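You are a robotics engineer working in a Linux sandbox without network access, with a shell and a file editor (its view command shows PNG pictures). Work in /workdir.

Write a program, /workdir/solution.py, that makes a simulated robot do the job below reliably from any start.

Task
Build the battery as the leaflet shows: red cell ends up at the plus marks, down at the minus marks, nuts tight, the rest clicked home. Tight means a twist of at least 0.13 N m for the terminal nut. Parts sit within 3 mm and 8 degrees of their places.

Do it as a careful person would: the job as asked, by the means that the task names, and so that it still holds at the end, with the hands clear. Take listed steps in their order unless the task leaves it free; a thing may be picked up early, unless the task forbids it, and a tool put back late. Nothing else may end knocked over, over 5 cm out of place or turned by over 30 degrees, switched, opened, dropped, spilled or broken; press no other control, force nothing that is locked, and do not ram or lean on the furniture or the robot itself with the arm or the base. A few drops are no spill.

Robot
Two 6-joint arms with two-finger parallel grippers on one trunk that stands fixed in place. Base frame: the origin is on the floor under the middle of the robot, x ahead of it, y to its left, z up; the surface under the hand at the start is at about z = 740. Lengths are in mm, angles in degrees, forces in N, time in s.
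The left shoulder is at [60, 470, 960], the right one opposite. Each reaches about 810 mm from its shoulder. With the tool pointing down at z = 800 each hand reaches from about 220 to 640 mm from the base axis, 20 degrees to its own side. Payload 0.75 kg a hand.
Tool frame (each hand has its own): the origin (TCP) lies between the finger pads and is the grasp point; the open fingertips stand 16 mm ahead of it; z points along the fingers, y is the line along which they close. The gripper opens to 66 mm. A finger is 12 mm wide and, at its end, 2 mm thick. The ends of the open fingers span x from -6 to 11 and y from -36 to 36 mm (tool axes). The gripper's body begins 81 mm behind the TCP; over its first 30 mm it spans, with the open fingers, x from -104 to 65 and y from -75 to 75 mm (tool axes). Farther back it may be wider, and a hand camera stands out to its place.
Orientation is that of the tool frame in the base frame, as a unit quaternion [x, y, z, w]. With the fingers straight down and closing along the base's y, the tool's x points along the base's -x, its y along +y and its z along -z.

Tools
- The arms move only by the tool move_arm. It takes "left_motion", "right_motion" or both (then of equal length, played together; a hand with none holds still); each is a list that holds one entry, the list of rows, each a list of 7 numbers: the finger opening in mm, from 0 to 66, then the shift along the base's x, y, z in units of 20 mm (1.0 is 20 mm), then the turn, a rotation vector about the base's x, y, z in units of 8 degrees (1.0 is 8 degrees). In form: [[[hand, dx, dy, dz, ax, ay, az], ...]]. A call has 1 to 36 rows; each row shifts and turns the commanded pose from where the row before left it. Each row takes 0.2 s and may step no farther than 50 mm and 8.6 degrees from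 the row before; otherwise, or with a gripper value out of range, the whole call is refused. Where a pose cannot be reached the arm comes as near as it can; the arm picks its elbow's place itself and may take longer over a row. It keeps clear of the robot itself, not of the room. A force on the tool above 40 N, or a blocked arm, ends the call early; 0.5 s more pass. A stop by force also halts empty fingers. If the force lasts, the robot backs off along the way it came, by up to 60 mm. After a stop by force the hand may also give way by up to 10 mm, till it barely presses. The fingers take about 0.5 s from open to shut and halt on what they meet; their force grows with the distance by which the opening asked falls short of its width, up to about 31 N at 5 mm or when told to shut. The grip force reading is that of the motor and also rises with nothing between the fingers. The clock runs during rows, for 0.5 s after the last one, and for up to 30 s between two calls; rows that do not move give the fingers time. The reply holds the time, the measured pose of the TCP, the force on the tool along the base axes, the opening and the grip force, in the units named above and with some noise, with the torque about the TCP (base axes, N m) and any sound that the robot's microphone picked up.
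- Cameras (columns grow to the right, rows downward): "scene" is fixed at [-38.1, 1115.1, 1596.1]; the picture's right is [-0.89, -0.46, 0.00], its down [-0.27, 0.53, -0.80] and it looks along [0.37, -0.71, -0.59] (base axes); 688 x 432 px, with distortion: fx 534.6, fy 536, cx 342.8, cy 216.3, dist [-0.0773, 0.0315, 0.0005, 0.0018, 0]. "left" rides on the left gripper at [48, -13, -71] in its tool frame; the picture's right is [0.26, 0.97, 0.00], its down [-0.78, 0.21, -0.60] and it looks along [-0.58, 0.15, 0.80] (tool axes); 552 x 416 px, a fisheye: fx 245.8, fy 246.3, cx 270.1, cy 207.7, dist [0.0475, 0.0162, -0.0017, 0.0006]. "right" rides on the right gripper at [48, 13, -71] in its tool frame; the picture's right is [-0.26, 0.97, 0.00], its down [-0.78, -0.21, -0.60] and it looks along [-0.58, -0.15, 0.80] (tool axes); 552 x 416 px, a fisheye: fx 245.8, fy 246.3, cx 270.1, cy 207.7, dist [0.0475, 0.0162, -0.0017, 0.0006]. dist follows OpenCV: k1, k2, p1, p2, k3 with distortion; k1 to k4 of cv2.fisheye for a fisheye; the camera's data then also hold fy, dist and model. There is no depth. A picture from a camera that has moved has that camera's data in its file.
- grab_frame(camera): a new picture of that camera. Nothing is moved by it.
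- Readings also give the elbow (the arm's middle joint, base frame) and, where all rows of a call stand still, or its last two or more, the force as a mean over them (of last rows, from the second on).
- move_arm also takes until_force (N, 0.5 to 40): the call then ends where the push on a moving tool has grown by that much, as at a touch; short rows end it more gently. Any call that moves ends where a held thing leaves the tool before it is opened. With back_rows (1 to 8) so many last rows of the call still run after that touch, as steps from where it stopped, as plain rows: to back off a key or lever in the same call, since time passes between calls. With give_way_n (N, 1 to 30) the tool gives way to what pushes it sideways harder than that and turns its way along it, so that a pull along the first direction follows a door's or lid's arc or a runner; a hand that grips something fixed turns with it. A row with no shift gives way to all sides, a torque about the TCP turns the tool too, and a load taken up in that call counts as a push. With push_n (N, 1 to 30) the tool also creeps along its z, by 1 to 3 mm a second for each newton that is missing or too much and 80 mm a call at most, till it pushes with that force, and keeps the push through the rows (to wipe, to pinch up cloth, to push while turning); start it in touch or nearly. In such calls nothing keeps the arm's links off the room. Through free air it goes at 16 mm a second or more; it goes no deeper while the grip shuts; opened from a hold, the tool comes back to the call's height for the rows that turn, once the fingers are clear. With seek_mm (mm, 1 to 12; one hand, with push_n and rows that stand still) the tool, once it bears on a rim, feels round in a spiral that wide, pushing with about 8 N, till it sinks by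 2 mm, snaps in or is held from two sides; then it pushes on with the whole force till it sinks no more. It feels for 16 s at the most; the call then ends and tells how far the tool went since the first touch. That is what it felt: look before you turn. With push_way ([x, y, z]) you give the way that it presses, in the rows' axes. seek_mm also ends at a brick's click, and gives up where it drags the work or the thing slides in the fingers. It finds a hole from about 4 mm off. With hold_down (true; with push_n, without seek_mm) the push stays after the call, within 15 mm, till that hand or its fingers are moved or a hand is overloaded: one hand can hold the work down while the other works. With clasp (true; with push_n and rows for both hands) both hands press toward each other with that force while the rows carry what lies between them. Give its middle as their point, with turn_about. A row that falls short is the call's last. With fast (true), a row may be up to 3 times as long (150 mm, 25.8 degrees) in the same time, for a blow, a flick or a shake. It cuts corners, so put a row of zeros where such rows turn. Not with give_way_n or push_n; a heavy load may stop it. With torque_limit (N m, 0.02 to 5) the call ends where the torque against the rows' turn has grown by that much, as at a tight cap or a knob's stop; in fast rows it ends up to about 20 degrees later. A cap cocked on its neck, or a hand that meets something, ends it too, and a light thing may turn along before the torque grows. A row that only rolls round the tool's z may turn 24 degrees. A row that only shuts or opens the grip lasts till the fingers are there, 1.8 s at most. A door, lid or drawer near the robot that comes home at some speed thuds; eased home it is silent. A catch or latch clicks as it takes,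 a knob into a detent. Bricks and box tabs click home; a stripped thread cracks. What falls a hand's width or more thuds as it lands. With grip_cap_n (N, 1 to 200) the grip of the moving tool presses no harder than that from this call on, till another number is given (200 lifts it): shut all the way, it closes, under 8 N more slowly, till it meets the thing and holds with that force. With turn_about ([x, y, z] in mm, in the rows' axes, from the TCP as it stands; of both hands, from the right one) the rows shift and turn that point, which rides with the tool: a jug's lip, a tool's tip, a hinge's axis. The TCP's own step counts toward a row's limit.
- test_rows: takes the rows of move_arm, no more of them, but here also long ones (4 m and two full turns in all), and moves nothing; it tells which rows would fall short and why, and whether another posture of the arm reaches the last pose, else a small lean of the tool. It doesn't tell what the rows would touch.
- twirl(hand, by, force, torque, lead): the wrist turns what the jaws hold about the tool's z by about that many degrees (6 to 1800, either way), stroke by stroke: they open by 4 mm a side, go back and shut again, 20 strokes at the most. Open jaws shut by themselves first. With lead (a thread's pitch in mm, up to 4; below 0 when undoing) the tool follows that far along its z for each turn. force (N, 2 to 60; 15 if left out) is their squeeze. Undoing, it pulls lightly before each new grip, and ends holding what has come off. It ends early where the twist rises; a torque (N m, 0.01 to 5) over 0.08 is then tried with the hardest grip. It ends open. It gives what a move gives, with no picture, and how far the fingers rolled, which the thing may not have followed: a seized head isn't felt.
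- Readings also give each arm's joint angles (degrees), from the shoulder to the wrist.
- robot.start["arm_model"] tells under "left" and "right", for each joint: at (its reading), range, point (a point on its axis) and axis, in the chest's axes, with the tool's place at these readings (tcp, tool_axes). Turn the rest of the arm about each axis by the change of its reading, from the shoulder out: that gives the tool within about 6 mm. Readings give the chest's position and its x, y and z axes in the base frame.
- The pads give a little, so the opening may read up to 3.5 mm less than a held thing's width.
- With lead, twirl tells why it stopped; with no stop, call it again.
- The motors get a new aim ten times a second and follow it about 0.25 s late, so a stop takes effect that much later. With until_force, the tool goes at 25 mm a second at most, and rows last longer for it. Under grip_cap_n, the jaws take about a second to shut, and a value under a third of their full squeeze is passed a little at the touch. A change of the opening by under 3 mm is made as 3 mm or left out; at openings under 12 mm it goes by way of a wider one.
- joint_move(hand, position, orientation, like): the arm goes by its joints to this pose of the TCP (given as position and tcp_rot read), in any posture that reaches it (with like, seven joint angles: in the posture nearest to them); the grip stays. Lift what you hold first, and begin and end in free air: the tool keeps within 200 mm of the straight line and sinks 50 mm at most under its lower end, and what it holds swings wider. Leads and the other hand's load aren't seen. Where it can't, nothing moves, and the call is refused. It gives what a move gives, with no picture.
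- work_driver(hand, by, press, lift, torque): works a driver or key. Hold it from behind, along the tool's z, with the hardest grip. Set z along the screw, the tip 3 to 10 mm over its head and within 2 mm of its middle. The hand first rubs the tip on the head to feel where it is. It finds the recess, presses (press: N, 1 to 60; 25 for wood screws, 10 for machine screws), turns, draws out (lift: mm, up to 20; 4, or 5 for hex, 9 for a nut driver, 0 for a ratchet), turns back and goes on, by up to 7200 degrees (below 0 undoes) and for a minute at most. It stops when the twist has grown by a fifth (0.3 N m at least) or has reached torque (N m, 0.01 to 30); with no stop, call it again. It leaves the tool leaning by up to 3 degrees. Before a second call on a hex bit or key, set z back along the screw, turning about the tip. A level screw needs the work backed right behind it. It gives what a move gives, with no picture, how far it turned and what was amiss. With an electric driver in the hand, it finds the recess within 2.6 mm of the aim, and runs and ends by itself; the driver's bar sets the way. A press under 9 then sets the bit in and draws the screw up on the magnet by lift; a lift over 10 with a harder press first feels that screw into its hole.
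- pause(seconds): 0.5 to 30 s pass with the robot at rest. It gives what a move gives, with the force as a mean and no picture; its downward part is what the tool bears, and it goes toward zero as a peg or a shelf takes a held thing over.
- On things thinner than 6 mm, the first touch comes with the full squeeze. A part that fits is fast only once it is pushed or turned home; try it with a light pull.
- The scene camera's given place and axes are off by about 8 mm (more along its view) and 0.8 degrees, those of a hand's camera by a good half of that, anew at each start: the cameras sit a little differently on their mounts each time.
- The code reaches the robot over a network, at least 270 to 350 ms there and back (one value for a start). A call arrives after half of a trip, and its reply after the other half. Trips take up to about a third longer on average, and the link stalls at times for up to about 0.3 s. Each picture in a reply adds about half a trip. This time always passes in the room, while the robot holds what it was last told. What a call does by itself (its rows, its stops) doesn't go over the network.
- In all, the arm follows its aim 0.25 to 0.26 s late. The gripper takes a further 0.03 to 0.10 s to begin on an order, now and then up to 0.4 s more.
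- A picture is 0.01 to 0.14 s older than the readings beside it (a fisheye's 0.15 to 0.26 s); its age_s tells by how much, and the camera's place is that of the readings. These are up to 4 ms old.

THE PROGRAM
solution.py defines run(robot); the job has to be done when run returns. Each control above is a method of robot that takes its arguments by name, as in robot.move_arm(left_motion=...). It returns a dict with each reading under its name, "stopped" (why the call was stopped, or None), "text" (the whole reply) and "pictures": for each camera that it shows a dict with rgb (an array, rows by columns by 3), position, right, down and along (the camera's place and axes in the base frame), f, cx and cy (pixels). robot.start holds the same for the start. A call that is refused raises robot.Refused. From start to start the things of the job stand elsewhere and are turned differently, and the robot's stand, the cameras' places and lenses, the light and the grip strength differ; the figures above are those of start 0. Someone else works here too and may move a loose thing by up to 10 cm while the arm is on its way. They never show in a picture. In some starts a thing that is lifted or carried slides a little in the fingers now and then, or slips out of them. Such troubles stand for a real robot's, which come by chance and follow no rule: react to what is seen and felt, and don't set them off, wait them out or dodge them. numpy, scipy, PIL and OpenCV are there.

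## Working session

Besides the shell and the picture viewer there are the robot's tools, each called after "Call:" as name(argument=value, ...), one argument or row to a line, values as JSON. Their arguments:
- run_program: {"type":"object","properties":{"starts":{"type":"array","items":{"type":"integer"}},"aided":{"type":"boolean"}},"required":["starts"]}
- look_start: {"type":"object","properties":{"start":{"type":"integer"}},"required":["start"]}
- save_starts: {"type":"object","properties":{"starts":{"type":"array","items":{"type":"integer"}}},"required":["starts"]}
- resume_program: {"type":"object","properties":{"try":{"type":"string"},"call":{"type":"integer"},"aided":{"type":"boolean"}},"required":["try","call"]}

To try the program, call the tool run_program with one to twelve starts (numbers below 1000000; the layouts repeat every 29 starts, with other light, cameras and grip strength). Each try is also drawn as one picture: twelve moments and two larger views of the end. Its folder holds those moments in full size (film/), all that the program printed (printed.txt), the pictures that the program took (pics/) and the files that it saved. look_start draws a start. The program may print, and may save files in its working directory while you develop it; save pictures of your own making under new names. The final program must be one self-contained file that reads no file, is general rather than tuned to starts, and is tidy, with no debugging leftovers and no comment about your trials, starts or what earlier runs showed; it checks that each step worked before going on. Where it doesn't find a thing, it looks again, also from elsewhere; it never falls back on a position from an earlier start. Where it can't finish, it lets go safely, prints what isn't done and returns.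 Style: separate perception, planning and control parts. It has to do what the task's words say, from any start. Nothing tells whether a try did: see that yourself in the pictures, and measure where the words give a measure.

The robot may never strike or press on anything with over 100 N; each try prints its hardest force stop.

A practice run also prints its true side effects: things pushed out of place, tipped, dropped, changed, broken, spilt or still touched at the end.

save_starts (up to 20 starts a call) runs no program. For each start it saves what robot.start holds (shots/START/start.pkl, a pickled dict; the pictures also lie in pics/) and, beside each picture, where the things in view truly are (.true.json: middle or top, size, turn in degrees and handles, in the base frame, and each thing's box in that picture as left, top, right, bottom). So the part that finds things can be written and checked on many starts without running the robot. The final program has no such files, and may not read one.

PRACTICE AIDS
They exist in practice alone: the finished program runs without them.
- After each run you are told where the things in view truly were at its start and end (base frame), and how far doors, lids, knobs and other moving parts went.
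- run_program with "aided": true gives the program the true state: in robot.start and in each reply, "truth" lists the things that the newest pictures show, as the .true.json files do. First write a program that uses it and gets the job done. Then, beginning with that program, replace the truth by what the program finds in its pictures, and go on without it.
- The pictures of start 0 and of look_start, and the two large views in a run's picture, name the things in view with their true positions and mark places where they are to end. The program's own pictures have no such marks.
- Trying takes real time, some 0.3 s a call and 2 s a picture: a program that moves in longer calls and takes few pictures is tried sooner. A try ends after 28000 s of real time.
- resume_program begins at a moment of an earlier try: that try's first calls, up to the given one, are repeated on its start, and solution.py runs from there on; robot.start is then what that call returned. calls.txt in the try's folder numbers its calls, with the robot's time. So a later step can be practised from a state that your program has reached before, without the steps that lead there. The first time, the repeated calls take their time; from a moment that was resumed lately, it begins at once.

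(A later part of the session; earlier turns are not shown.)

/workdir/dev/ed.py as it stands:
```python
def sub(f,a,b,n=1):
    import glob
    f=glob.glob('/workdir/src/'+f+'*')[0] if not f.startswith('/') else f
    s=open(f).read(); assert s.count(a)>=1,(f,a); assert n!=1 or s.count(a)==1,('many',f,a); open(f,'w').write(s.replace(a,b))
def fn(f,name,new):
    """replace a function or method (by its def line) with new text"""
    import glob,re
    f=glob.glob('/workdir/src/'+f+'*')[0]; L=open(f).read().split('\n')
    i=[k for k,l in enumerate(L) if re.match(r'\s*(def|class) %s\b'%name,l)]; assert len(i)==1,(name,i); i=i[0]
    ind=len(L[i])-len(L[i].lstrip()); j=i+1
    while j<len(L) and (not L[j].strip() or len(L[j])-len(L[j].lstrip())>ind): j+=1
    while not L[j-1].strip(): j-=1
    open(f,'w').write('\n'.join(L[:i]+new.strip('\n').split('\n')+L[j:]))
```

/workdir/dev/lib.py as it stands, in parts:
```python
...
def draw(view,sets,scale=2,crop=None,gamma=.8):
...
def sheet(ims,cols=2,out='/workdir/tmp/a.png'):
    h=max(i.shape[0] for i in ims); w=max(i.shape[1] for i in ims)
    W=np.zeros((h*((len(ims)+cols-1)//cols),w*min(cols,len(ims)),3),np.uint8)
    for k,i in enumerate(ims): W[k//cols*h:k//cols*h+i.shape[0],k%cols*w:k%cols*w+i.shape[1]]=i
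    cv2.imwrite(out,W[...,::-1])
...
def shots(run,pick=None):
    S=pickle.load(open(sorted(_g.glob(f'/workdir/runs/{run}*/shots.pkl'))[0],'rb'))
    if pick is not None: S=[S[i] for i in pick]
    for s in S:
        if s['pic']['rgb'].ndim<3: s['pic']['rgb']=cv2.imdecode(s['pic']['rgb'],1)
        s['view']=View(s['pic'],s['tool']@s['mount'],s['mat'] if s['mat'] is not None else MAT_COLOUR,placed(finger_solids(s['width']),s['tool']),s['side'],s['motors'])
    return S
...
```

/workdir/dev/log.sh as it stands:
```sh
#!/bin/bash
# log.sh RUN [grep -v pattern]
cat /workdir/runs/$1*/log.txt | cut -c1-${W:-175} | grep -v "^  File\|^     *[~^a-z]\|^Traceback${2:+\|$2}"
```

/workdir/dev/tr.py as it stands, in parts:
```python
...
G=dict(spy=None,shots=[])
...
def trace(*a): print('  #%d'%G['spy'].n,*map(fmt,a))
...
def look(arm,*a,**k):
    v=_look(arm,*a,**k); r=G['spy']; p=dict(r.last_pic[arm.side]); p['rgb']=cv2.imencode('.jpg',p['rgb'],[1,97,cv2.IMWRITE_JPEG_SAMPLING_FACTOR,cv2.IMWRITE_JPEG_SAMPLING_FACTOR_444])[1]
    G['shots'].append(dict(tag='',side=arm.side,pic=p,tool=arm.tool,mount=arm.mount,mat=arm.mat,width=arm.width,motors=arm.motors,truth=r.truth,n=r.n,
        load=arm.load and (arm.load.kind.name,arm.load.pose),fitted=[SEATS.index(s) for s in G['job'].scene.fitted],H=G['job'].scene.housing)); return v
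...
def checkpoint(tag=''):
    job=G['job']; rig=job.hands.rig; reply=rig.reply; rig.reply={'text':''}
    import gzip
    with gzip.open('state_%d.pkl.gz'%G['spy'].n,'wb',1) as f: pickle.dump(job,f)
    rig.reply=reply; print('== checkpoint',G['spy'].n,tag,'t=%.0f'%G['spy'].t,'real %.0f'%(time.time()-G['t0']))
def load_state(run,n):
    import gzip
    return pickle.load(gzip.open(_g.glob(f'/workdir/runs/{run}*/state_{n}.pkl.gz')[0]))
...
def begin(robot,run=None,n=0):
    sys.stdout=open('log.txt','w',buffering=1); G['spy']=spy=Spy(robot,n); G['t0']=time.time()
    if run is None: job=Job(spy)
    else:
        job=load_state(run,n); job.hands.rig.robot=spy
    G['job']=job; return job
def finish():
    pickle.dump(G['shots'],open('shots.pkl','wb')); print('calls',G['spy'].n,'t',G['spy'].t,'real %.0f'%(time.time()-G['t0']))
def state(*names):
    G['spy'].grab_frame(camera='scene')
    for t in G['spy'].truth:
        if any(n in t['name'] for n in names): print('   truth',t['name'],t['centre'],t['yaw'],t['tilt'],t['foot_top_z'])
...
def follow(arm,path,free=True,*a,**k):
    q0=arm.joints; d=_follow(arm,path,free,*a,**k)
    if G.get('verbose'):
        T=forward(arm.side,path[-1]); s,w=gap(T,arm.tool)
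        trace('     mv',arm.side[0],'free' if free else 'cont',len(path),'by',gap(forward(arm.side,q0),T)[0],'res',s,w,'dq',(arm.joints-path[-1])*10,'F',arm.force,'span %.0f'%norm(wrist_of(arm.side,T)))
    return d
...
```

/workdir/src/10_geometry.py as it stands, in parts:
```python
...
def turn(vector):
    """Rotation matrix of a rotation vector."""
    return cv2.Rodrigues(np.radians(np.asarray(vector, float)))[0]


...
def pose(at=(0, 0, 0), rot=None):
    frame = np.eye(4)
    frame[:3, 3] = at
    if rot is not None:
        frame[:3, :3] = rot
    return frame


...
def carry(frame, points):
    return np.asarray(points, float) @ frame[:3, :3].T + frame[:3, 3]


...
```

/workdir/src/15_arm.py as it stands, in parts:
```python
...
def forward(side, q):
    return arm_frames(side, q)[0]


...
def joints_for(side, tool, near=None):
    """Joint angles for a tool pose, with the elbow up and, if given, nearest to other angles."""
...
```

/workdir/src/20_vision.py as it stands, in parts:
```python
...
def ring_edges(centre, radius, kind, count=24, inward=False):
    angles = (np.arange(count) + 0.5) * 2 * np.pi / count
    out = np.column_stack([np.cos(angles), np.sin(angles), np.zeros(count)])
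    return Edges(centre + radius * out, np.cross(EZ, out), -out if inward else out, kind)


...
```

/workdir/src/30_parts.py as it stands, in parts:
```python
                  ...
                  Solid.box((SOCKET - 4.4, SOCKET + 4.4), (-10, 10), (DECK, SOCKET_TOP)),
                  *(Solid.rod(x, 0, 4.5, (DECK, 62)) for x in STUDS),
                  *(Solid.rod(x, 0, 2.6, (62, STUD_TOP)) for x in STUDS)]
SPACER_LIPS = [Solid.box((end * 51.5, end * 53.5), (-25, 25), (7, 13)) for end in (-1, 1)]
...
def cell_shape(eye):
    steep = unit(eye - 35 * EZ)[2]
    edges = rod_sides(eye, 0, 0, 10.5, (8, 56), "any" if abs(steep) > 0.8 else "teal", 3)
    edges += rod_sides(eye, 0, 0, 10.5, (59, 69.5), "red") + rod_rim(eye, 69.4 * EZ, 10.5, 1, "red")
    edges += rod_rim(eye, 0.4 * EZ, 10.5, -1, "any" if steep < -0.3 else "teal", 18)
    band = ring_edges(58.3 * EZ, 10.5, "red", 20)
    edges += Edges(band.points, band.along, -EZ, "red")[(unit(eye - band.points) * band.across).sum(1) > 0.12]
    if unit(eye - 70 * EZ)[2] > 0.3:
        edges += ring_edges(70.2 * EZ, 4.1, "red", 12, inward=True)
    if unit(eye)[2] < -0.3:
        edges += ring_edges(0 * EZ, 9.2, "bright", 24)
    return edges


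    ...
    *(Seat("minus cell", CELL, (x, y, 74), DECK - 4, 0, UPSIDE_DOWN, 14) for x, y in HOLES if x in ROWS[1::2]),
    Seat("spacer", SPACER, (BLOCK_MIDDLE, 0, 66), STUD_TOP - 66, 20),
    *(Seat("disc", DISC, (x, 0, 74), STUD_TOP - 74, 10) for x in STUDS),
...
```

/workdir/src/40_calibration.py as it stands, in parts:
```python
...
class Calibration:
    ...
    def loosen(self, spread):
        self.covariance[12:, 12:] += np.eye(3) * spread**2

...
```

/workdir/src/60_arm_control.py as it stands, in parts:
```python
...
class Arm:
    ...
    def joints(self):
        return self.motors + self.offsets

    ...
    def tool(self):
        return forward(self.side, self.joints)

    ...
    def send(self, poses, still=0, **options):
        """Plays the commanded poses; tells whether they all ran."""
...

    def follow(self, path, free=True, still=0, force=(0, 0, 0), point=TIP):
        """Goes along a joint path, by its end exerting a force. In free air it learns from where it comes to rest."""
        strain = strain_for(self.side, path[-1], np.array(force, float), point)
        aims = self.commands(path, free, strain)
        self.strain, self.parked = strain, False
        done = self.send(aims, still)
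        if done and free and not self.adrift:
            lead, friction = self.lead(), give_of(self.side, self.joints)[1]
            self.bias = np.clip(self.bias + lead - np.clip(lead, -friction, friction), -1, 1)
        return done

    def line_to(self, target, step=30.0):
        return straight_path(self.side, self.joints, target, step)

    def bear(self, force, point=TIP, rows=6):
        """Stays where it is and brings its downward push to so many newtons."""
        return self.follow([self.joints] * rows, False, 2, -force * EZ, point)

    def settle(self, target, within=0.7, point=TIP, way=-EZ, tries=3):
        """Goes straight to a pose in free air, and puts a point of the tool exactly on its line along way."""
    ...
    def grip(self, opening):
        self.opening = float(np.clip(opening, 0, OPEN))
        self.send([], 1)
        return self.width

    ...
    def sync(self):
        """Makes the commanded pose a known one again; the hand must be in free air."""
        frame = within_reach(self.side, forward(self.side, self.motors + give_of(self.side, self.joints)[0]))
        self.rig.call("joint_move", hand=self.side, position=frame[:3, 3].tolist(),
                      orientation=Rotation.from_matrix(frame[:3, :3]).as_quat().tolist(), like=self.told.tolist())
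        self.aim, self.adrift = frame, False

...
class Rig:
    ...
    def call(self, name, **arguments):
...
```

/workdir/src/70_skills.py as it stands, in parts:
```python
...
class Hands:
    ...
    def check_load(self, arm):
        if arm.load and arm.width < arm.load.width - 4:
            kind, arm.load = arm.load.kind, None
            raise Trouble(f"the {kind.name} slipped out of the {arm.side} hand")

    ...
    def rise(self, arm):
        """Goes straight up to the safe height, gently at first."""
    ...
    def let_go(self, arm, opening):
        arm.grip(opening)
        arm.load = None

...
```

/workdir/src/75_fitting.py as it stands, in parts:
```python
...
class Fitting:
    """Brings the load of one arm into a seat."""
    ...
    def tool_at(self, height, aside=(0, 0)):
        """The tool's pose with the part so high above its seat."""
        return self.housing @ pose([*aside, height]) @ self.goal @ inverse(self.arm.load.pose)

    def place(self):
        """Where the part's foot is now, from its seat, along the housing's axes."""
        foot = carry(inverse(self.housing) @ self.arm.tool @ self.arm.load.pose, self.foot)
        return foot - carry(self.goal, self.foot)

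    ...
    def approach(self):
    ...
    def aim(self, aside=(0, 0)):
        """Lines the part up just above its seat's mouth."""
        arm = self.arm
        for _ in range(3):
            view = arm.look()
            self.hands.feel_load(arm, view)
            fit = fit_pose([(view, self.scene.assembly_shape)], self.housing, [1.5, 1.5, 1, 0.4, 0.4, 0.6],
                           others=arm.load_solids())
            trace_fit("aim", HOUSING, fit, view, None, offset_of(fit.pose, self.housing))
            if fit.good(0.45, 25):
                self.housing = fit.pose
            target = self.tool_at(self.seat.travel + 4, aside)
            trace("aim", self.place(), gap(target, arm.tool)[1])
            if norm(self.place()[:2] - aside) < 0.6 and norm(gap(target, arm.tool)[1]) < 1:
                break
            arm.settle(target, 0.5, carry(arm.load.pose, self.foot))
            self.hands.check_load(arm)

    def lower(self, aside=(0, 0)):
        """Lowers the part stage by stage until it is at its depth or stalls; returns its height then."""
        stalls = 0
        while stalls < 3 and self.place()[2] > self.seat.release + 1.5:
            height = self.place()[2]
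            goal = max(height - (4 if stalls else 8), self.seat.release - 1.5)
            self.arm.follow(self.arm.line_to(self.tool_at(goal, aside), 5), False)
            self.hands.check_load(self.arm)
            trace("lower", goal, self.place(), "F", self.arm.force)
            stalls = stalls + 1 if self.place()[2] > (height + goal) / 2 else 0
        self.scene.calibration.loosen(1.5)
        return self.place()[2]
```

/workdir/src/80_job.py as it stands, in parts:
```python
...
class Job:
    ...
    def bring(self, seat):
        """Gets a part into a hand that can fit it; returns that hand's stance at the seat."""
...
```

View /workdir/tmp/a.png

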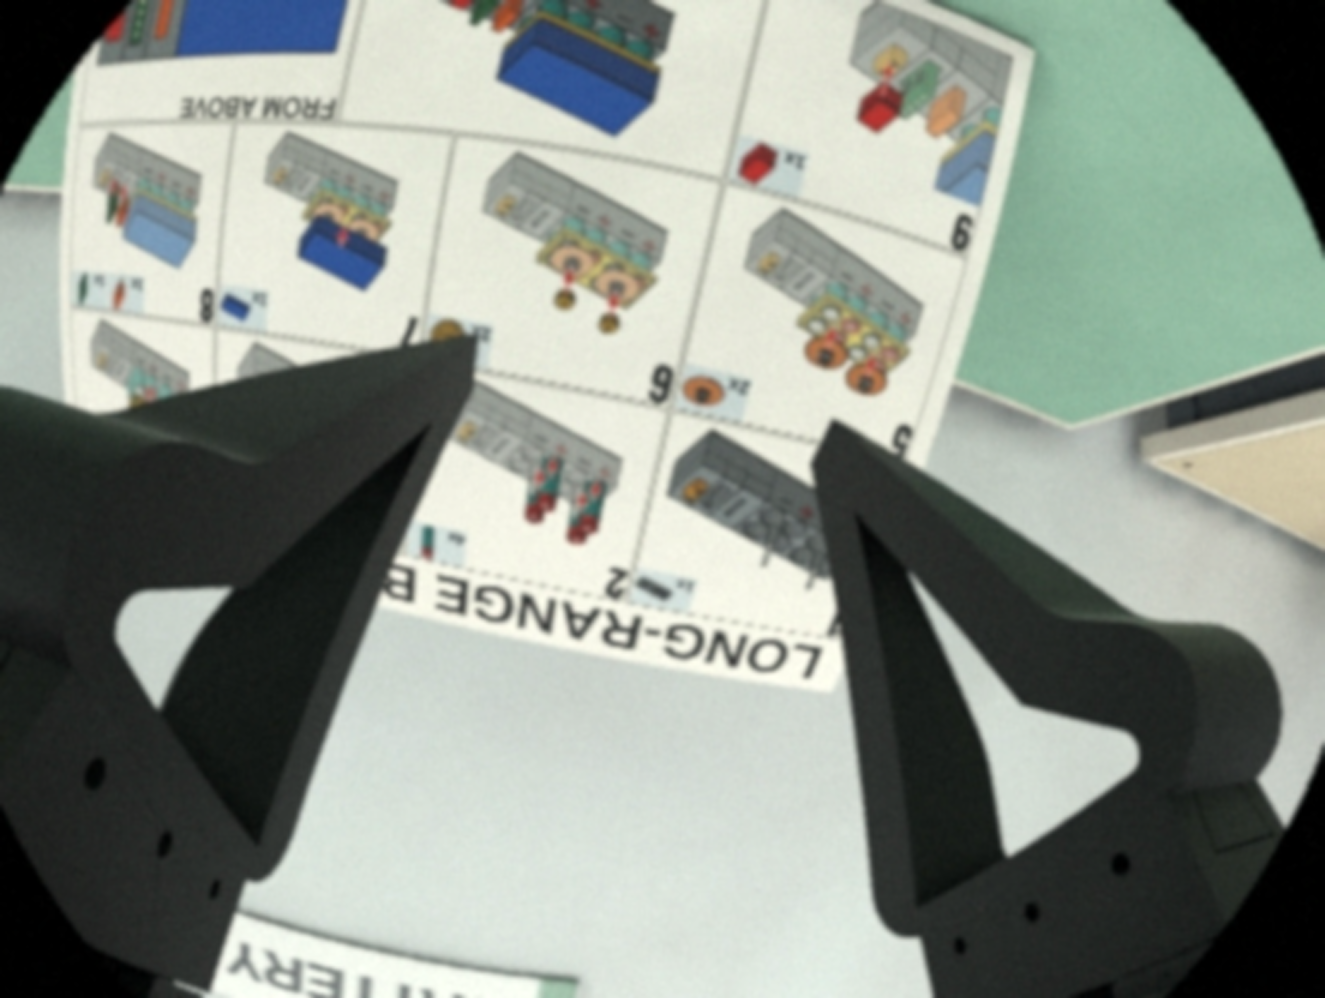

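```bash
cd /workdir; cd dev; python3 - <<'E'
from ed import *
sub('30_','(BLOCK_MIDDLE, 0, 66), STUD_TOP - 66, 20)','(BLOCK_MIDDLE, 0, 64), STUD_TOP - 64, 10)')
sub('30_','(DECK, 62)','(DECK, 63)'); sub('30_','(62, STUD_TOP)','(63, STUD_TOP)')
sub('30_','ring_edges(0 * EZ, 9.2, "bright", 24)','ring_edges(0 * EZ, 9.0, "bright", 24)')
fn('75_','lower','''
    def lower(self, aside=(0, 0)):
        """Lowers the part stage by stage until it is at its depth or stalls; returns its height then."""
        arm, stalls = self.arm, 0
        while stalls < 3 and self.place()[2] > self.seat.release + 1.5:
            height = self.place()[2]
            goal = max(height - (3 if stalls else 7), self.seat.release - 1.5)
            arm.follow(arm.line_to(self.tool_at(goal, aside), 5), False, 0, -3.5 * stalls * EZ, self.foot_in_hand())
            self.hands.check_load(arm)
            trace("lower", goal, self.place(), "F", arm.force)
            stalls = stalls + 1 if self.place()[2] > height - 1.5 else 0
        self.scene.calibration.loosen(1.5)
        return self.place()[2]
''')
sub('75_','''    def place(self):''','''    def foot_in_hand(self):
        return carry(self.arm.load.pose, self.foot)

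    def place(self):''')
sub('75_','arm.settle(target, 0.5, carry(arm.load.pose, self.foot))','arm.settle(target, 0.5, self.foot_in_hand())')
E
cd ..; cat > solution.py <<'E'
import sys; sys.path.insert(0,'/workdir/dev')
from tr import *
def run(robot):
  job=begin(robot,'024',466); H=job.hands
  try:
    for seat in SEATS[9:11]:
        st=job.bring(seat); checkpoint('brought')
        F=Fitting(job.hands,seat,st); F.approach(); F.aim(); checkpoint('aimed'); F.lower(); arm=F.arm
        for f in (10,20,0):
            arm.bear(f,F.foot_in_hand()); trace('bear',f,F.place(),arm.force)
        job.hands.let_go(arm,st.opening); job.hands.rise(arm); job.scene.fitted.append(seat); checkpoint('fitted'); state('disc','housing')
    seat=SEATS[11]
    st=job.bring(seat); checkpoint('brought')
    F=Fitting(job.hands,seat,st); F.approach(); F.aim(); checkpoint('aimed'); F.lower(); arm=F.arm; state('nut'); checkpoint('lowered')
  except Exception: traceback.print_exc(file=sys.stdout)
  finally: finish()
E
```

```text
(no output)
```

Call:
resume_program(
  try="024_start25",
  call=466,
  aided=true,
)

```text
start 25: the program ran to its end; ended at 1145 s after 105 calls; force stops 0; side effects: cp nut0 is still touched; picture: runs/026_start25/film.png
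truly, at the start (base frame, mm): battery housing middle [383.0, 101.0, 786.0], turned 170.0 degrees; battery cell middle [476.0, 463.0, 775.0], turned -38.0 degrees; battery cell middle [366.0, 320.0, 775.0], turned -148.0 degrees; battery cell middle [444.0, 300.0, 779.0], turned -90.0 degrees; battery cell middle [602.0, 119.0, 775.0], turned 85.0 degrees; battery cell middle [496.0, 400.0, 779.0], turned -90.0 degrees; battery cell middle [496.0, 350.0, 779.0], turned -90.0 degrees; battery cell middle [496.0, 300.0, 779.0], turned -90.0 degrees; battery cell middle [572.0, 75.0, 775.0], turned 132.0 degrees; cell spacer middle [592.0, 414.0, 746.0], turned 31.0 degrees; copper contact disc middle [498.0, -9.0, 746.0], turned -165.0 degrees; copper contact disc middle [421.0, -377.0, 746.0], turned 65.0 degrees; terminal nut middle [398.0, -69.0, 747.0], turned -89.0 degrees; terminal nut middle [423.0, -129.0, 761.0], turned 166.0 degrees; battery cover middle [329.0, -69.0, 755.0], turned -71.0 degrees; balance board middle [500.0, -257.0, 762.0], turned -90.0 degrees
truly, at the end (base frame, mm): battery housing middle [270.0, -33.0, 786.0], turned -89.0 degrees; battery cell middle [257.0, -13.0, 779.0], turned -103.0 degrees; battery cell middle [281.0, -12.0, 779.0], turned -75.0 degrees; battery cell middle [281.0, 17.0, 779.0], turned 1.0 degrees; battery cell middle [281.0, 42.0, 779.0], turned 11.0 degrees; battery cell middle [283.0, -37.0, 779.0], turned -134.0 degrees; battery cell middle [257.0, -38.0, 779.0], turned 151.0 degrees; battery cell middle [255.0, 16.0, 779.0], turned 150.0 degrees; battery cell middle [255.0, 42.0, 779.0], turned 166.0 degrees; cell spacer middle [269.0, 2.0, 810.0], turned -88.0 degrees; copper contact disc middle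 [269.0, 30.0, 819.0], turned -151.0 degrees; copper contact disc middle [270.0, -25.0, 819.0], turned 80.0 degrees; terminal nut middle [268.0, 29.0, 837.0], turned -73.0 degrees; terminal nut middle [423.0, -129.0, 761.0], turned 166.0 degrees; battery cover middle [495.0, -469.0, 755.0], turned -179.0 degrees; blade fuse middle [352.0, -275.0, 744.0], turned 174.0 degrees
```

```bash
cd /workdir; dev/log.sh 026 | head -110
```

```text
  #468 look disc s0 sup 1.00 58 [494.5 -6.8 746.3] err [-3.5 2.2 0.3] tilt 1/0 
  #470 again disc s1 sup 1.00 58 [495.8 -7.7 744.8] err [-2.2 1.3 -1.2] tilt 1/0 
  #470 pick 4.1 left 29 [0.4 -0.4 -0.9]
  #472 hover disc s2 sup 0.95 54 [496.0 -7.5 745.1] err [-2.0 1.5 -0.9] tilt 1/0 
  #475 grip 15.3 15 [-0.6 -0.9 0.4 0.2 -0.1 0.1]
  #477 held disc s3 sup 0.83 29 [493.5 -8.0 858.7] err [-3.5 3.0 0.7] tilt 1/0 [-0.8 0.8 1.2 0.3 0.3 0.0]
== checkpoint 477 brought t=983 real 16
  #480 held disc s4 sup 0.85 29 [262.7 32.6 862.7] err [-4.3 1.6 0.7] tilt 1/1 [-0.4 0.4 0.1 0.3 0.1 0.0]
  #480 housing left 0.79 300 [0.5 0.3 -0.7 -0.2 0.2 0.1] H [266.7 -31.4 -88.7] off [0.4 -0.1 0.0 -0.4 1.8 -2.7]
  #482 held disc s5 sup 0.81 25 [265.2 30.6 848.9] err [-4.8 1.6 0.9] tilt 2/1 [-0.2 0.1 0.2 1.2 1.7 -0.1]
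  #482 aim housing s5 sup 0.75 251 [266.2 -31.9 785.8] err [-3.8 1.1 -0.2] tilt 0/0 yaw 0.2 [0.3 -0.8 0.3 -0.2 -0.0 -0.1]
  #482 aim [-0.8 -0.2 29.5] [-0.0 1.5 -0.5]
  #486 held disc s6 sup 0.91 29 [264.2 28.7 840.6] err [-4.8 1.7 1.6] tilt 1/3 [-0.3 0.2 0.2 0.1 0.6 -0.0]
  #486 aim housing s6 sup 0.75 225 [266.1 -31.5 786.0] err [-3.9 1.5 -0.0] tilt 1/0 yaw 0.3 [-0.5 -0.3 0.2 -0.2 0.0 0.1]
  #486 aim [1.6 -1.2 21.0] [-0.3 0.5 -0.4]
  #490 held disc s7 sup 0.88 29 [264.3 31.9 840.3] err [-4.7 1.9 1.3] tilt 1/3 [-0.0 0.0 -0.0 -0.2 0.1 -0.0]
  #490 aim housing s7 sup 0.78 236 [266.0 -30.3 785.6] err [-4.0 2.7 -0.4] tilt 1/0 yaw 0.6 [-1.3 -0.3 -0.4 -0.3 0.3 0.3]
  #490 aim [-0.8 -0.9 20.8] [-0.0 0.1 0.0]
== checkpoint 491 aimed t=1003 real 32
  #492 lower 15.2 [0.5 -0.5 18.5] F [-1.9 2.4 5.1]
  #493 lower 11.5 [0.6 -0.7 12.3] F [-1.9 3.7 1.4]
  #494 lower 5.3 [0.1 -1.0 5.0] F [-1.8 1.0 2.6]
  #495 lower -1.5 [1.0 -0.2 1.5] F [-1.2 1.3 5.8]
  #496 bear 10 [1.1 -0.3 1.0] [-0.5 -0.4 12.4]
  #497 bear 20 [1.1 -0.4 0.7] [0.1 -1.2 19.1]
  #498 bear 0 [1.2 -0.2 1.0] [-0.6 0.0 1.8]
== checkpoint 500 fitted t=1021 real 51
   truth battery housing [270.0, -33.0, 786.0] -89.0 0 [740.0, 832.0]
   truth copper contact disc [269.0, 29.0, 819.0] -151.0 0 [814.0, 825.0]
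   truth copper contact disc [421.0, -377.0, 746.0] 65.0 0 [740.0, 751.0]
  #504 look disc s8 sup 0.14 8 [364.5 -277.8 742.2] err [-56.5 99.2 -3.8] tilt 28/0 
  #506 look disc s9 sup 1.00 58 [414.0 -377.5 750.0] err [-7.0 -0.5 4.0] tilt 1/0 
  #508 again disc s10 sup 1.00 58 [416.6 -376.8 746.5] err [-4.4 0.2 0.5] tilt 0/0 
  #508 pick 0.1 right 29 [0.0 -0.0 -1.0]
  #510 hover disc s11 sup 1.00 56 [415.1 -377.6 748.0] err [-5.9 -0.6 2.0] tilt 1/0 
  #514 grip 15.6 15 [-2.2 -0.2 -0.8 -0.1 -0.3 -0.1]
  #516 held disc s12 sup 0.75 30 [415.3 -376.9 861.9] err [-6.7 0.1 1.9] tilt 1/0 [0.7 0.8 -0.1 -0.6 0.7 -0.0]
== checkpoint 516 brought t=1054 real 74
  #518 held disc s13 sup 0.66 27 [266.0 -24.4 865.2] err [-4.0 0.6 1.2] tilt 1/1 [-0.0 -0.0 0.0 0.0 -0.1 -0.0]
  #518 housing right 0.85 227 [0.1 -0.2 0.5 -0.4 0.2 -0.2] H [266.8 -31.6 -88.9] off [-0.5 -0.4 0.2 1.6 1.6 -0.7]
  #520 held disc s14 sup 0.69 27 [264.6 -22.9 845.7] err [-4.4 1.1 1.7] tilt 1/1 [-0.1 -0.1 0.1 -0.0 -0.1 -0.0]
  #520 aim housing s14 sup 0.81 203 [266.5 -31.2 786.3] err [-3.5 1.8 0.3] tilt 0/0 yaw 0.3 [-0.4 -0.4 -0.1 -0.0 0.0 0.2]
  #520 aim [-1.1 -2.0 25.9] [0.2 0.1 -0.3]
  #524 held disc s15 sup 0.71 29 [266.9 -22.8 840.6] err [-5.1 0.2 0.6] tilt 0/1 [0.1 0.0 -0.2 -0.1 -0.3 0.0]
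  #524 aim housing s15 sup 0.83 195 [266.0 -31.6 786.5] err [-4.0 1.4 0.5] tilt 0/0 yaw 0.4 [0.4 -0.5 0.2 -0.0 -0.0 0.0]
  #524 aim [-1.5 0.8 20.6] [0.2 -0.5 -0.2]
  #526 held disc s16 sup 0.73 30 [266.5 -24.2 842.2] err [-4.5 -0.2 0.2] tilt 0/1 [0.1 -0.0 -0.1 0.1 -0.2 0.0]
  #526 aim housing s16 sup 0.85 194 [265.8 -32.2 785.8] err [-4.2 0.8 -0.2] tilt 0/0 yaw 0.3 [0.7 -0.3 -0.7 -0.1 -0.2 -0.0]
  #526 aim [-0.5 0.4 22.9] [0.2 -0.3 -0.0]
== checkpoint 529 aimed t=1074 real 89
  #530 lower 15.0 [-0.5 -0.1 14.9] F [0.5 1.8 1.4]
  #531 lower 7.9 [-0.5 -0.8 7.1] F [-0.3 0.6 1.6]
  #532 lower 0.1 [-0.4 0.2 1.8] F [-2.3 -2.4 3.8]
  #533 lower -1.5 [-1.1 0.6 1.2] F [0.4 3.8 9.0]
  #534 bear 10 [-0.8 0.4 1.0] [-1.7 -3.1 14.5]
  #535 bear 20 [-0.6 0.0 -1.8] [1.2 2.4 20.6]
  #536 bear 0 [-0.1 -0.2 -1.6] [-1.9 -2.3 2.4]
== checkpoint 538 fitted t=1091 real 110
   truth battery housing [270.0, -33.0, 786.0] -89.0 0 [740.0, 832.0]
   truth copper contact disc [269.0, 29.0, 819.0] -151.0 0 [814.0, 825.0]
   truth copper contact disc [270.0, -25.0, 819.0] 79.0 0 [814.0, 825.0]
  #541 look nut s17 sup 0.93 41 [395.7 -67.6 749.3] err [-2.3 1.4 2.3] tilt 0/0 
  #543 again nut s18 sup 0.89 39 [395.4 -68.0 748.7] err [-2.6 1.0 1.7] tilt 0/0 
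  #543 pick 0.9 right 33 [-0.0 0.0 -1.0]
  #545 hover nut s19 sup 0.84 37 [394.3 -68.4 748.7] err [-3.7 0.6 1.7] tilt 0/0 
  #548 grip 18.3 19 [0.9 0.2 1.8 0.4 0.2 0.0]
  #550 held nut s20 sup 0.78 28 [392.5 -69.4 859.8] err [-4.5 0.6 0.8] tilt 1/1 [-0.2 -0.2 0.0 -0.0 -0.1 -0.0]
== checkpoint 550 brought t=1116 real 126
  #553 held nut s21 sup 0.75 27 [264.4 31.4 870.1] err [-4.6 1.4 1.1] tilt 1/1 [-0.0 0.0 0.2 0.3 -0.6 0.0]
  #553 housing right 0.91 268 [-0.1 -0.1 1.1 0.0 0.3 0.0] H [266.8 -31.5 -89.0] off [-0.5 -0.4 0.1 1.6 1.6 -0.7]
  #555 held nut s22 sup 0.64 23 [262.8 31.1 845.5] err [-4.2 1.1 1.5] tilt 0/1 [-0.0 -0.0 0.0 -0.1 -0.0 0.0]
  #555 aim housing s22 sup 0.81 234 [266.9 -31.3 786.8] err [-3.1 1.7 0.8] tilt 0/0 yaw 0.2 [-0.4 0.1 -0.1 0.0 0.1 0.2]
  #555 aim [-1.0 -2.7 12.3] [-0.2 0.2 -0.3]
  #559 held nut s23 sup 0.58 21 [265.5 28.8 842.1] err [-4.5 1.8 1.1] tilt 0/1 [-0.0 -0.0 0.2 0.2 -0.2 -0.0]
  #559 aim housing s23 sup 0.81 206 [266.6 -31.2 786.6] err [-3.4 1.8 0.6] tilt 0/0 yaw 0.3 [-0.2 -0.3 -0.3 0.0 0.1 0.1]
  #559 aim [1.4 0.3 9.0] [-0.1 0.1 0.0]
  #563 held nut s24 sup 0.61 22 [266.0 31.3 844.4] err [-4.0 1.3 1.4] tilt 1/1 [-0.0 -0.0 0.0 0.0 0.1 0.0]
  #563 aim housing s24 sup 0.85 221 [266.6 -31.2 786.7] err [-3.4 1.8 0.7] tilt 1/0 yaw 0.4 [-0.1 -0.0 0.1 -0.0 0.1 0.1]
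  #563 aim [-1.3 0.9 11.1] [0.2 -0.0 -0.1]
== checkpoint 566 aimed t=1138 real 145
  #567 lower 2.8 [0.1 -0.6 4.7] F [-0.7 -1.5 4.7]
  #568 lower -1.5 [-0.1 -0.8 4.5] F [-2.7 -6.0 10.7]
  #569 lower 1.5 [-0.3 -0.8 4.5] F [-2.8 -5.4 10.2]
  #570 lower 1.5 [-0.3 -0.8 4.4] F [0.4 2.9 15.3]
   truth terminal nut [268.0, 29.0, 837.0] -73.0 0 [830.0, 844.0]
   truth terminal nut [423.0, -129.0, 761.0] 166.0 0 [754.0, 768.0]
== checkpoint 571 lowered t=1144 real 154
calls 571 t 1144.0 real 154
```

```bash
cd /workdir; cat > solution.py <<'E'
import sys; sys.path.insert(0,'/workdir/dev')
from tr import *
def run(robot):
  job=begin(robot,'026',571); H=job.hands
  try:
    arm=job.arms['right']; arm.bear(3,rows=2); T0=arm.tool
    for k in range(5):
        H.rig.call('twirl',hand='right',by=720 if k else 180,force=15,torque=0.16,lead=0.8)
        trace('twirl',*gap(T0,arm.tool),arm.width,arm.force,arm.moment*100); state('nut','housing')
        if H.rig.reply['stopped']: break
    arm.look()
  except Exception: traceback.print_exc(file=sys.stdout)
  finally: finish()
E
```

```text
(no output)
```

Call:
resume_program(
  try="026_start25",
  call=571,
  aided=true,
)

```text
start 25: the program ran to its end; ended at 1182 s after 4 calls; force stops 0; side effects: cp nut0 is still touched; picture: runs/027_start25/film.png
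truly, at the start (base frame, mm): battery housing middle [383.0, 101.0, 786.0], turned 170.0 degrees; battery cell middle [476.0, 463.0, 775.0], turned -38.0 degrees; battery cell middle [366.0, 320.0, 775.0], turned -148.0 degrees; battery cell middle [444.0, 300.0, 779.0], turned -90.0 degrees; battery cell middle [602.0, 119.0, 775.0], turned 85.0 degrees; battery cell middle [496.0, 400.0, 779.0], turned -90.0 degrees; battery cell middle [496.0, 350.0, 779.0], turned -90.0 degrees; battery cell middle [496.0, 300.0, 779.0], turned -90.0 degrees; battery cell middle [572.0, 75.0, 775.0], turned 132.0 degrees; cell spacer middle [592.0, 414.0, 746.0], turned 31.0 degrees; copper contact disc middle [498.0, -9.0, 746.0], turned -165.0 degrees; copper contact disc middle [421.0, -377.0, 746.0], turned 65.0 degrees; terminal nut middle [398.0, -69.0, 747.0], turned -89.0 degrees; terminal nut middle [423.0, -129.0, 761.0], turned 166.0 degrees; battery cover middle [329.0, -69.0, 755.0], turned -71.0 degrees; balance board middle [500.0, -257.0, 762.0], turned -90.0 degrees
truly, at the end (base frame, mm): battery housing middle [270.0, -32.0, 786.0], turned -89.0 degrees; battery cell middle [257.0, -12.0, 779.0], turned -103.0 degrees; battery cell middle [282.0, -11.0, 779.0], turned -75.0 degrees; battery cell middle [281.0, 18.0, 779.0], turned 1.0 degrees; battery cell middle [281.0, 43.0, 779.0], turned 11.0 degrees; battery cell middle [283.0, -37.0, 779.0], turned -134.0 degrees; battery cell middle [257.0, -37.0, 779.0], turned 151.0 degrees; battery cell middle [256.0, 17.0, 779.0], turned 150.0 degrees; battery cell middle [256.0, 43.0, 779.0], turned 166.0 degrees; cell spacer middle [269.0, 3.0, 810.0], turned -88.0 degrees; copper contact disc middle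 [269.0, 30.0, 819.0], turned -151.0 degrees; copper contact disc middle [270.0, -25.0, 819.0], turned 79.0 degrees; terminal nut middle [268.0, 30.0, 836.0], turned 149.0 degrees; battery cover middle [495.0, -469.0, 755.0], turned -179.0 degrees; balance board middle [500.0, -257.0, 762.0], turned -90.0 degrees; blade fuse middle [352.0, -275.0, 744.0], turned 174.0 degrees
```

```bash
cd /workdir; W=500 dev/log.sh 027 "423.0" | head -110
```

```text
   #573 twirl 1180.5 the arm has no room for the strokes ['fingers rolled: 143.0', 'strokes: 5', 'stopped: the arm has no room for the strokes']
  #573 twirl [-0.7 -3.0 1.1] [-2.8 -1.1 -134.9] 18.9 [1.4 3.1 0.7] [-1.0 2.0 9.0]
   truth battery housing [270.0, -32.0, 786.0] -89.0 0 [740.0, 832.0]
   truth terminal nut [268.0, 30.0, 836.0] 149.0 0 [829.0, 843.0]
calls 575 t 1180.5 real 45
```

```bash
cd /workdir; python3 - <<'E'
import sys; sys.path.insert(0,'/workdir/dev')
from tr import *
j=load_state('026',571); a=j.arms['right']; print(a.joints,a.told,a.load.pose[:3,3])
s=shots('027')[0]; print(s['motors'])
sheet([draw(s['view'],[],1.5,(100,80,452,416),1)])
E
cat runs/027*/calls.txt | tail -5
```

```text
[67.53 45.5  59.7   0.6  75.22  5.84] [68.1 46.   0.  59.5 -1.  73.7  6.6] [ 3.13  0.01 18.77]
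[ 67.94  46.16  58.92  -0.77  75.23 141.3 ]
571 1144.4 s grab_frame
572 1146.3 s move_arm
573 1180.5 s twirl
574 1180.8 s grab_frame
575 1181.4 s grab_frame
```

View /workdir/tmp/a.png

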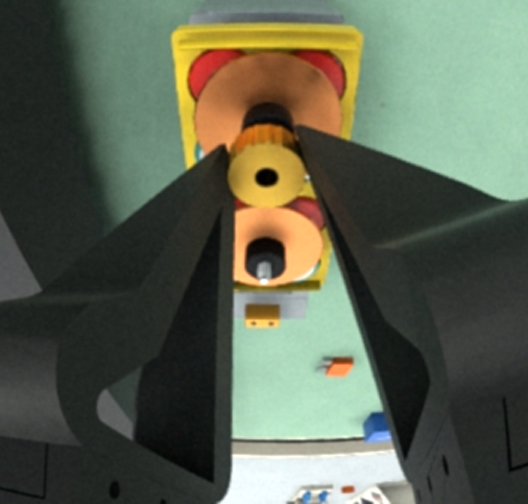

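```bash
cd /workdir/dev; python3 - <<'E'
from ed import *
sub('60_','''    def follow(self, path, free=True, still=0, force=(0, 0, 0), point=TIP):''','''    def follow(self, path, free=True, still=0, force=(0, 0, 0), point=TIP, **options):''')
sub('60_','done = self.send(aims, still)','done = self.send(aims, still, **options)')
E
cd ..; cat > solution.py <<'E'
import sys; sys.path.insert(0,'/workdir/dev')
from tr import *
def run(robot):
  job=begin(robot,'026',571); H=job.hands
  try:
    arm=job.arms['right']; arm.bear(3,rows=2); P=carry(arm.load.pose,9*EZ); arm.load=None
    C=carry(arm.tool,P); R0=arm.tool[:3,:3]; q0=arm.joints[5]
    def path(a,b,z):
        out=[]; q=arm.joints
        for r in np.linspace(a,b,int(abs(b-a)/8.3)+2)[1:]:
            R=R0@turn(EZ*(r-q0)); q=joints_for(arm.side,pose([*C[:2],z]-R@P,R),q); out.append(q)
        return out
    for k in range(10):
        z=carry(arm.tool,P)[2]
        ok=arm.follow(path(arm.joints[5],140,z-.6),False,0,-4*EZ,P,torque_limit=0.15)
        trace('stroke',ok,arm.joints[5],carry(arm.tool,P)-C,arm.width,arm.force,arm.moment*100); state('nut','housing')
        if not ok: checkpoint('stopped'); break
        arm.bear(0,P,1); arm.grip(36); z=carry(arm.tool,P)[2]
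        arm.follow(path(arm.joints[5],-140,z),False); arm.grip(0)
        trace('back',carry(arm.tool,P)-C,arm.width,arm.moment*100)
    arm.look()
  except Exception: traceback.print_exc(file=sys.stdout)
  finally: finish()
E
```

```text
(no output)
```

Call:
resume_program(
  try="026_start25",
  call=571,
  aided=true,
)

```text
start 25: the program ran to its end; ended at 1303 s after 40 calls; force stops 0; side effects: cp disc0 is still touched; cp nut0 is still touched; picture: runs/028_start25/film.png
truly, at the start (base frame, mm): battery housing middle [383.0, 101.0, 786.0], turned 170.0 degrees; battery cell middle [476.0, 463.0, 775.0], turned -38.0 degrees; battery cell middle [366.0, 320.0, 775.0], turned -148.0 degrees; battery cell middle [444.0, 300.0, 779.0], turned -90.0 degrees; battery cell middle [602.0, 119.0, 775.0], turned 85.0 degrees; battery cell middle [496.0, 400.0, 779.0], turned -90.0 degrees; battery cell middle [496.0, 350.0, 779.0], turned -90.0 degrees; battery cell middle [496.0, 300.0, 779.0], turned -90.0 degrees; battery cell middle [572.0, 75.0, 775.0], turned 132.0 degrees; cell spacer middle [592.0, 414.0, 746.0], turned 31.0 degrees; copper contact disc middle [498.0, -9.0, 746.0], turned -165.0 degrees; copper contact disc middle [421.0, -377.0, 746.0], turned 65.0 degrees; terminal nut middle [398.0, -69.0, 747.0], turned -89.0 degrees; terminal nut middle [423.0, -129.0, 761.0], turned 166.0 degrees; battery cover middle [329.0, -69.0, 755.0], turned -71.0 degrees; balance board middle [500.0, -257.0, 762.0], turned -90.0 degrees
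truly, at the end (base frame, mm): battery housing middle [262.0, -28.0, 786.0], turned -93.0 degrees; battery cell middle [250.0, -7.0, 779.0], turned -107.0 degrees; battery cell middle [275.0, -8.0, 779.0], turned -78.0 degrees; battery cell middle [277.0, 20.0, 779.0], turned -6.0 degrees; battery cell middle [279.0, 46.0, 779.0], turned 7.0 degrees; battery cell middle [275.0, -33.0, 779.0], turned -137.0 degrees; battery cell middle [249.0, -32.0, 779.0], turned 147.0 degrees; battery cell middle [251.0, 21.0, 779.0], turned 145.0 degrees; battery cell middle [253.0, 47.0, 779.0], turned 162.0 degrees; cell spacer middle [264.0, 7.0, 811.0], turned -93.0 degrees; copper contact disc middle [265.0, 34.0, 820.0], turned 88.0 degrees; copper contact disc middle [263.0, -20.0, 820.0], turned 76.0 degrees; terminal nut middle [265.0, 34.0, 833.0], turned 118.0 degrees; battery cover middle [495.0, -469.0, 755.0], turned -179.0 degrees; socket cap middle [558.0, -136.0, 748.0], turned 65.0 degrees; cell holder middle [469.0, 325.0, 749.0], turned -90.0 degrees
```

```bash
cd /workdir; W=300 dev/log.sh 028 "423.0" | head -110
```

```text
  #573 stroke True 139.4 [0.1 1.5 -0.5] 18.3 [4.3 8.9 2.0] [7.0 -5.0 8.0]
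   truth battery housing [270.0, -32.0, 786.0] -89.0 0 [740.0, 832.0]
   truth terminal nut [268.0, 30.0, 836.0] 153.0 0 [829.0, 843.0]
  #578 back [-1.6 -0.4 -1.3] 18.3 [-11.0 -1.0 -8.0]
  #579 stroke True 139.5 [-0.7 -1.6 -2.2] 18.3 [2.3 2.2 3.5] [19.0 2.0 12.0]
   truth battery housing [269.0, -33.0, 786.0] -88.0 0 [740.0, 832.0]
   truth terminal nut [267.0, 29.0, 836.0] -117.0 0 [829.0, 843.0]
  #584 back [-0.5 1.1 -3.5] 18.3 [-11.0 2.0 -4.0]
  #585 stroke True 139.4 [-1.1 1.6 -4.5] 18.3 [3.9 8.8 3.2] [8.0 -8.0 10.0]
   truth battery housing [269.0, -32.0, 786.0] -88.0 0 [740.0, 832.0]
   truth terminal nut [267.0, 30.0, 835.0] -27.0 0 [828.0, 842.0]
  #590 back [-0.5 1.6 -6.2] 18.3 [-4.0 -9.0 -8.0]
  #591 stroke True 139.1 [-0.8 2.1 -7.1] 18.3 [2.0 6.1 2.1] [17.0 -8.0 7.0]
   truth battery housing [270.0, -32.0, 786.0] -88.0 0 [740.0, 832.0]
   truth terminal nut [267.0, 30.0, 835.0] 63.0 0 [828.0, 842.0]
  #596 back [-0.6 1.6 -10.1] 17.4 [-12.0 0.0 -8.0]
  #597 stroke True 139.3 [-0.5 1.9 -11.4] 16.8 [2.2 4.0 1.4] [3.0 8.0 12.0]
   truth battery housing [270.0, -31.0, 786.0] -88.0 0 [740.0, 832.0]
   truth terminal nut [268.0, 31.0, 834.0] 151.0 0 [827.0, 841.0]
  #602 back [-0.6 1.9 -14.1] 16.8 [1.0 -18.0 0.0]
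  #603 stroke True 139.3 [-0.8 2.1 -15.8] 16.2 [1.6 1.5 0.2] [12.0 -8.0 12.0]
   truth battery housing [270.0, -31.0, 786.0] -88.0 0 [740.0, 832.0]
   truth terminal nut [267.0, 31.0, 833.0] -123.0 0 [826.0, 840.0]
  #608 back [0.2 3.1 -16.1] 16.8 [-19.0 -13.0 -6.0]
   #609 move_arm 1301.3 stopped in row 19 (right hand): the torque grew by the amount asked; the commanded pose is now the measured one ['stopped in row 19 (right hand): the torque grew by the amount asked; the commanded pose is now the measured one']
  #609 stroke False -18.0 [-3.1 4.1 -16.2] 16.8 [-2.7 -6.0 0.3] [5.0 -23.0 -25.0]
   truth battery housing [262.0, -28.0, 786.0] -93.0 0 [740.0, 832.0]
   truth terminal nut [265.0, 34.0, 833.0] 118.0 0 [826.0, 840.0]
== checkpoint 610 stopped t=1301 real 215
calls 611 t 1301.3 real 217
```

```bash
cd /workdir; cat > solution.py <<'E'
import sys; sys.path.insert(0,'/workdir/dev')
from tr import *
def run(robot):
  job=begin(robot,'026',571); H=job.hands
  try:
    arm=job.arms['right']; arm.bear(3,rows=2); P=carry(arm.load.pose,0*EZ); P[2]=16; arm.load=None
    C=carry(arm.tool,P); R0=arm.tool[:3,:3]; q0=arm.joints[5]; C[2]=TABLE+92
    def path(a,b):
        out=[]; q=arm.joints
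        for r in np.linspace(a,b,int(abs(b-a)/8.3)+2)[1:]:
            R=R0@turn(EZ*(r-q0)); q=joints_for(arm.side,pose(C-R@P,R),q); out.append(q)
        return out
    def tr():
        G['spy'].grab_frame(camera='right')
        return [(t['name'][-4:],t['centre'][:2],t['foot_top_z'][0],t['yaw']) for t in G['spy'].truth if ('nut' in t['name'] or 'hous' in t['name']) and t['centre'][0]<300]
    for k in range(10):
        ok=arm.follow(path(arm.joints[5],140),False,0,-(4 if k==0 else 0)*EZ,P,torque_limit=0.12)
        trace('stroke',ok,arm.joints[5],carry(arm.tool,P)-C,arm.width,arm.force,arm.moment*100,tr())
        arm.grip(36)
        if not ok: break
        arm.follow(path(arm.joints[5],-140),True); arm.settle(forward(arm.side,path(-141,-140)[-1]),1.0,P,EX*0); arm.grip(0)
        trace('back',carry(arm.tool,P)-C,arm.width,arm.moment*100)
    arm.sync(); arm.follow(path(arm.joints[5],-60),True); arm.settle(forward(arm.side,path(-61,-60)[-1]),1.0,P,EX*0); checkpoint('seated'); arm.grip(0)
    for k in range(1,22):
        arm.follow(path(-60+4*k-.1,-60+4*k),False,3)
        trace('step',-60+4*k,arm.joints[5],arm.width,arm.force,arm.moment*100,tr())
    arm.grip(36); arm.look()
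  except Exception: traceback.print_exc(file=sys.stdout)
  finally: finish()
E
```

```text
(no output)
```

Call:
resume_program(
  try="026_start25",
  call=571,
  aided=true,
)

```text
start 25: the program ran to its end; ended at 1441 s after 122 calls; force stops 0; side effects: none; picture: runs/029_start25/film.png
truly, at the start (base frame, mm): battery housing middle [383.0, 101.0, 786.0], turned 170.0 degrees; battery cell middle [476.0, 463.0, 775.0], turned -38.0 degrees; battery cell middle [366.0, 320.0, 775.0], turned -148.0 degrees; battery cell middle [444.0, 300.0, 779.0], turned -90.0 degrees; battery cell middle [602.0, 119.0, 775.0], turned 85.0 degrees; battery cell middle [496.0, 400.0, 779.0], turned -90.0 degrees; battery cell middle [496.0, 350.0, 779.0], turned -90.0 degrees; battery cell middle [496.0, 300.0, 779.0], turned -90.0 degrees; battery cell middle [572.0, 75.0, 775.0], turned 132.0 degrees; cell spacer middle [592.0, 414.0, 746.0], turned 31.0 degrees; copper contact disc middle [498.0, -9.0, 746.0], turned -165.0 degrees; copper contact disc middle [421.0, -377.0, 746.0], turned 65.0 degrees; terminal nut middle [398.0, -69.0, 747.0], turned -89.0 degrees; terminal nut middle [423.0, -129.0, 761.0], turned 166.0 degrees; battery cover middle [329.0, -69.0, 755.0], turned -71.0 degrees; balance board middle [500.0, -257.0, 762.0], turned -90.0 degrees
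truly, at the end (base frame, mm): battery housing middle [264.0, -32.0, 786.0], turned -93.0 degrees; battery cell middle [253.0, -11.0, 779.0], turned -108.0 degrees; battery cell middle [277.0, -12.0, 779.0], turned -80.0 degrees; battery cell middle [280.0, 17.0, 779.0], turned -4.0 degrees; battery cell middle [281.0, 42.0, 779.0], turned 6.0 degrees; battery cell middle [277.0, -37.0, 779.0], turned -138.0 degrees; battery cell middle [251.0, -36.0, 779.0], turned 146.0 degrees; battery cell middle [254.0, 18.0, 779.0], turned 145.0 degrees; battery cell middle [256.0, 44.0, 779.0], turned 161.0 degrees; cell spacer middle [266.0, 3.0, 810.0], turned -93.0 degrees; copper contact disc middle [267.0, 30.0, 819.0], turned -155.0 degrees; copper contact disc middle [264.0, -24.0, 819.0], turned 75.0 degrees; terminal nut middle [268.0, 30.0, 832.0], turned -105.0 degrees; terminal nut middle [423.0, -129.0, 761.0], turned 166.0 degrees; battery cover middle [495.0, -469.0, 755.0], turned -179.0 degrees; balance board middle [500.0, -257.0, 762.0], turned -90.0 degrees
```

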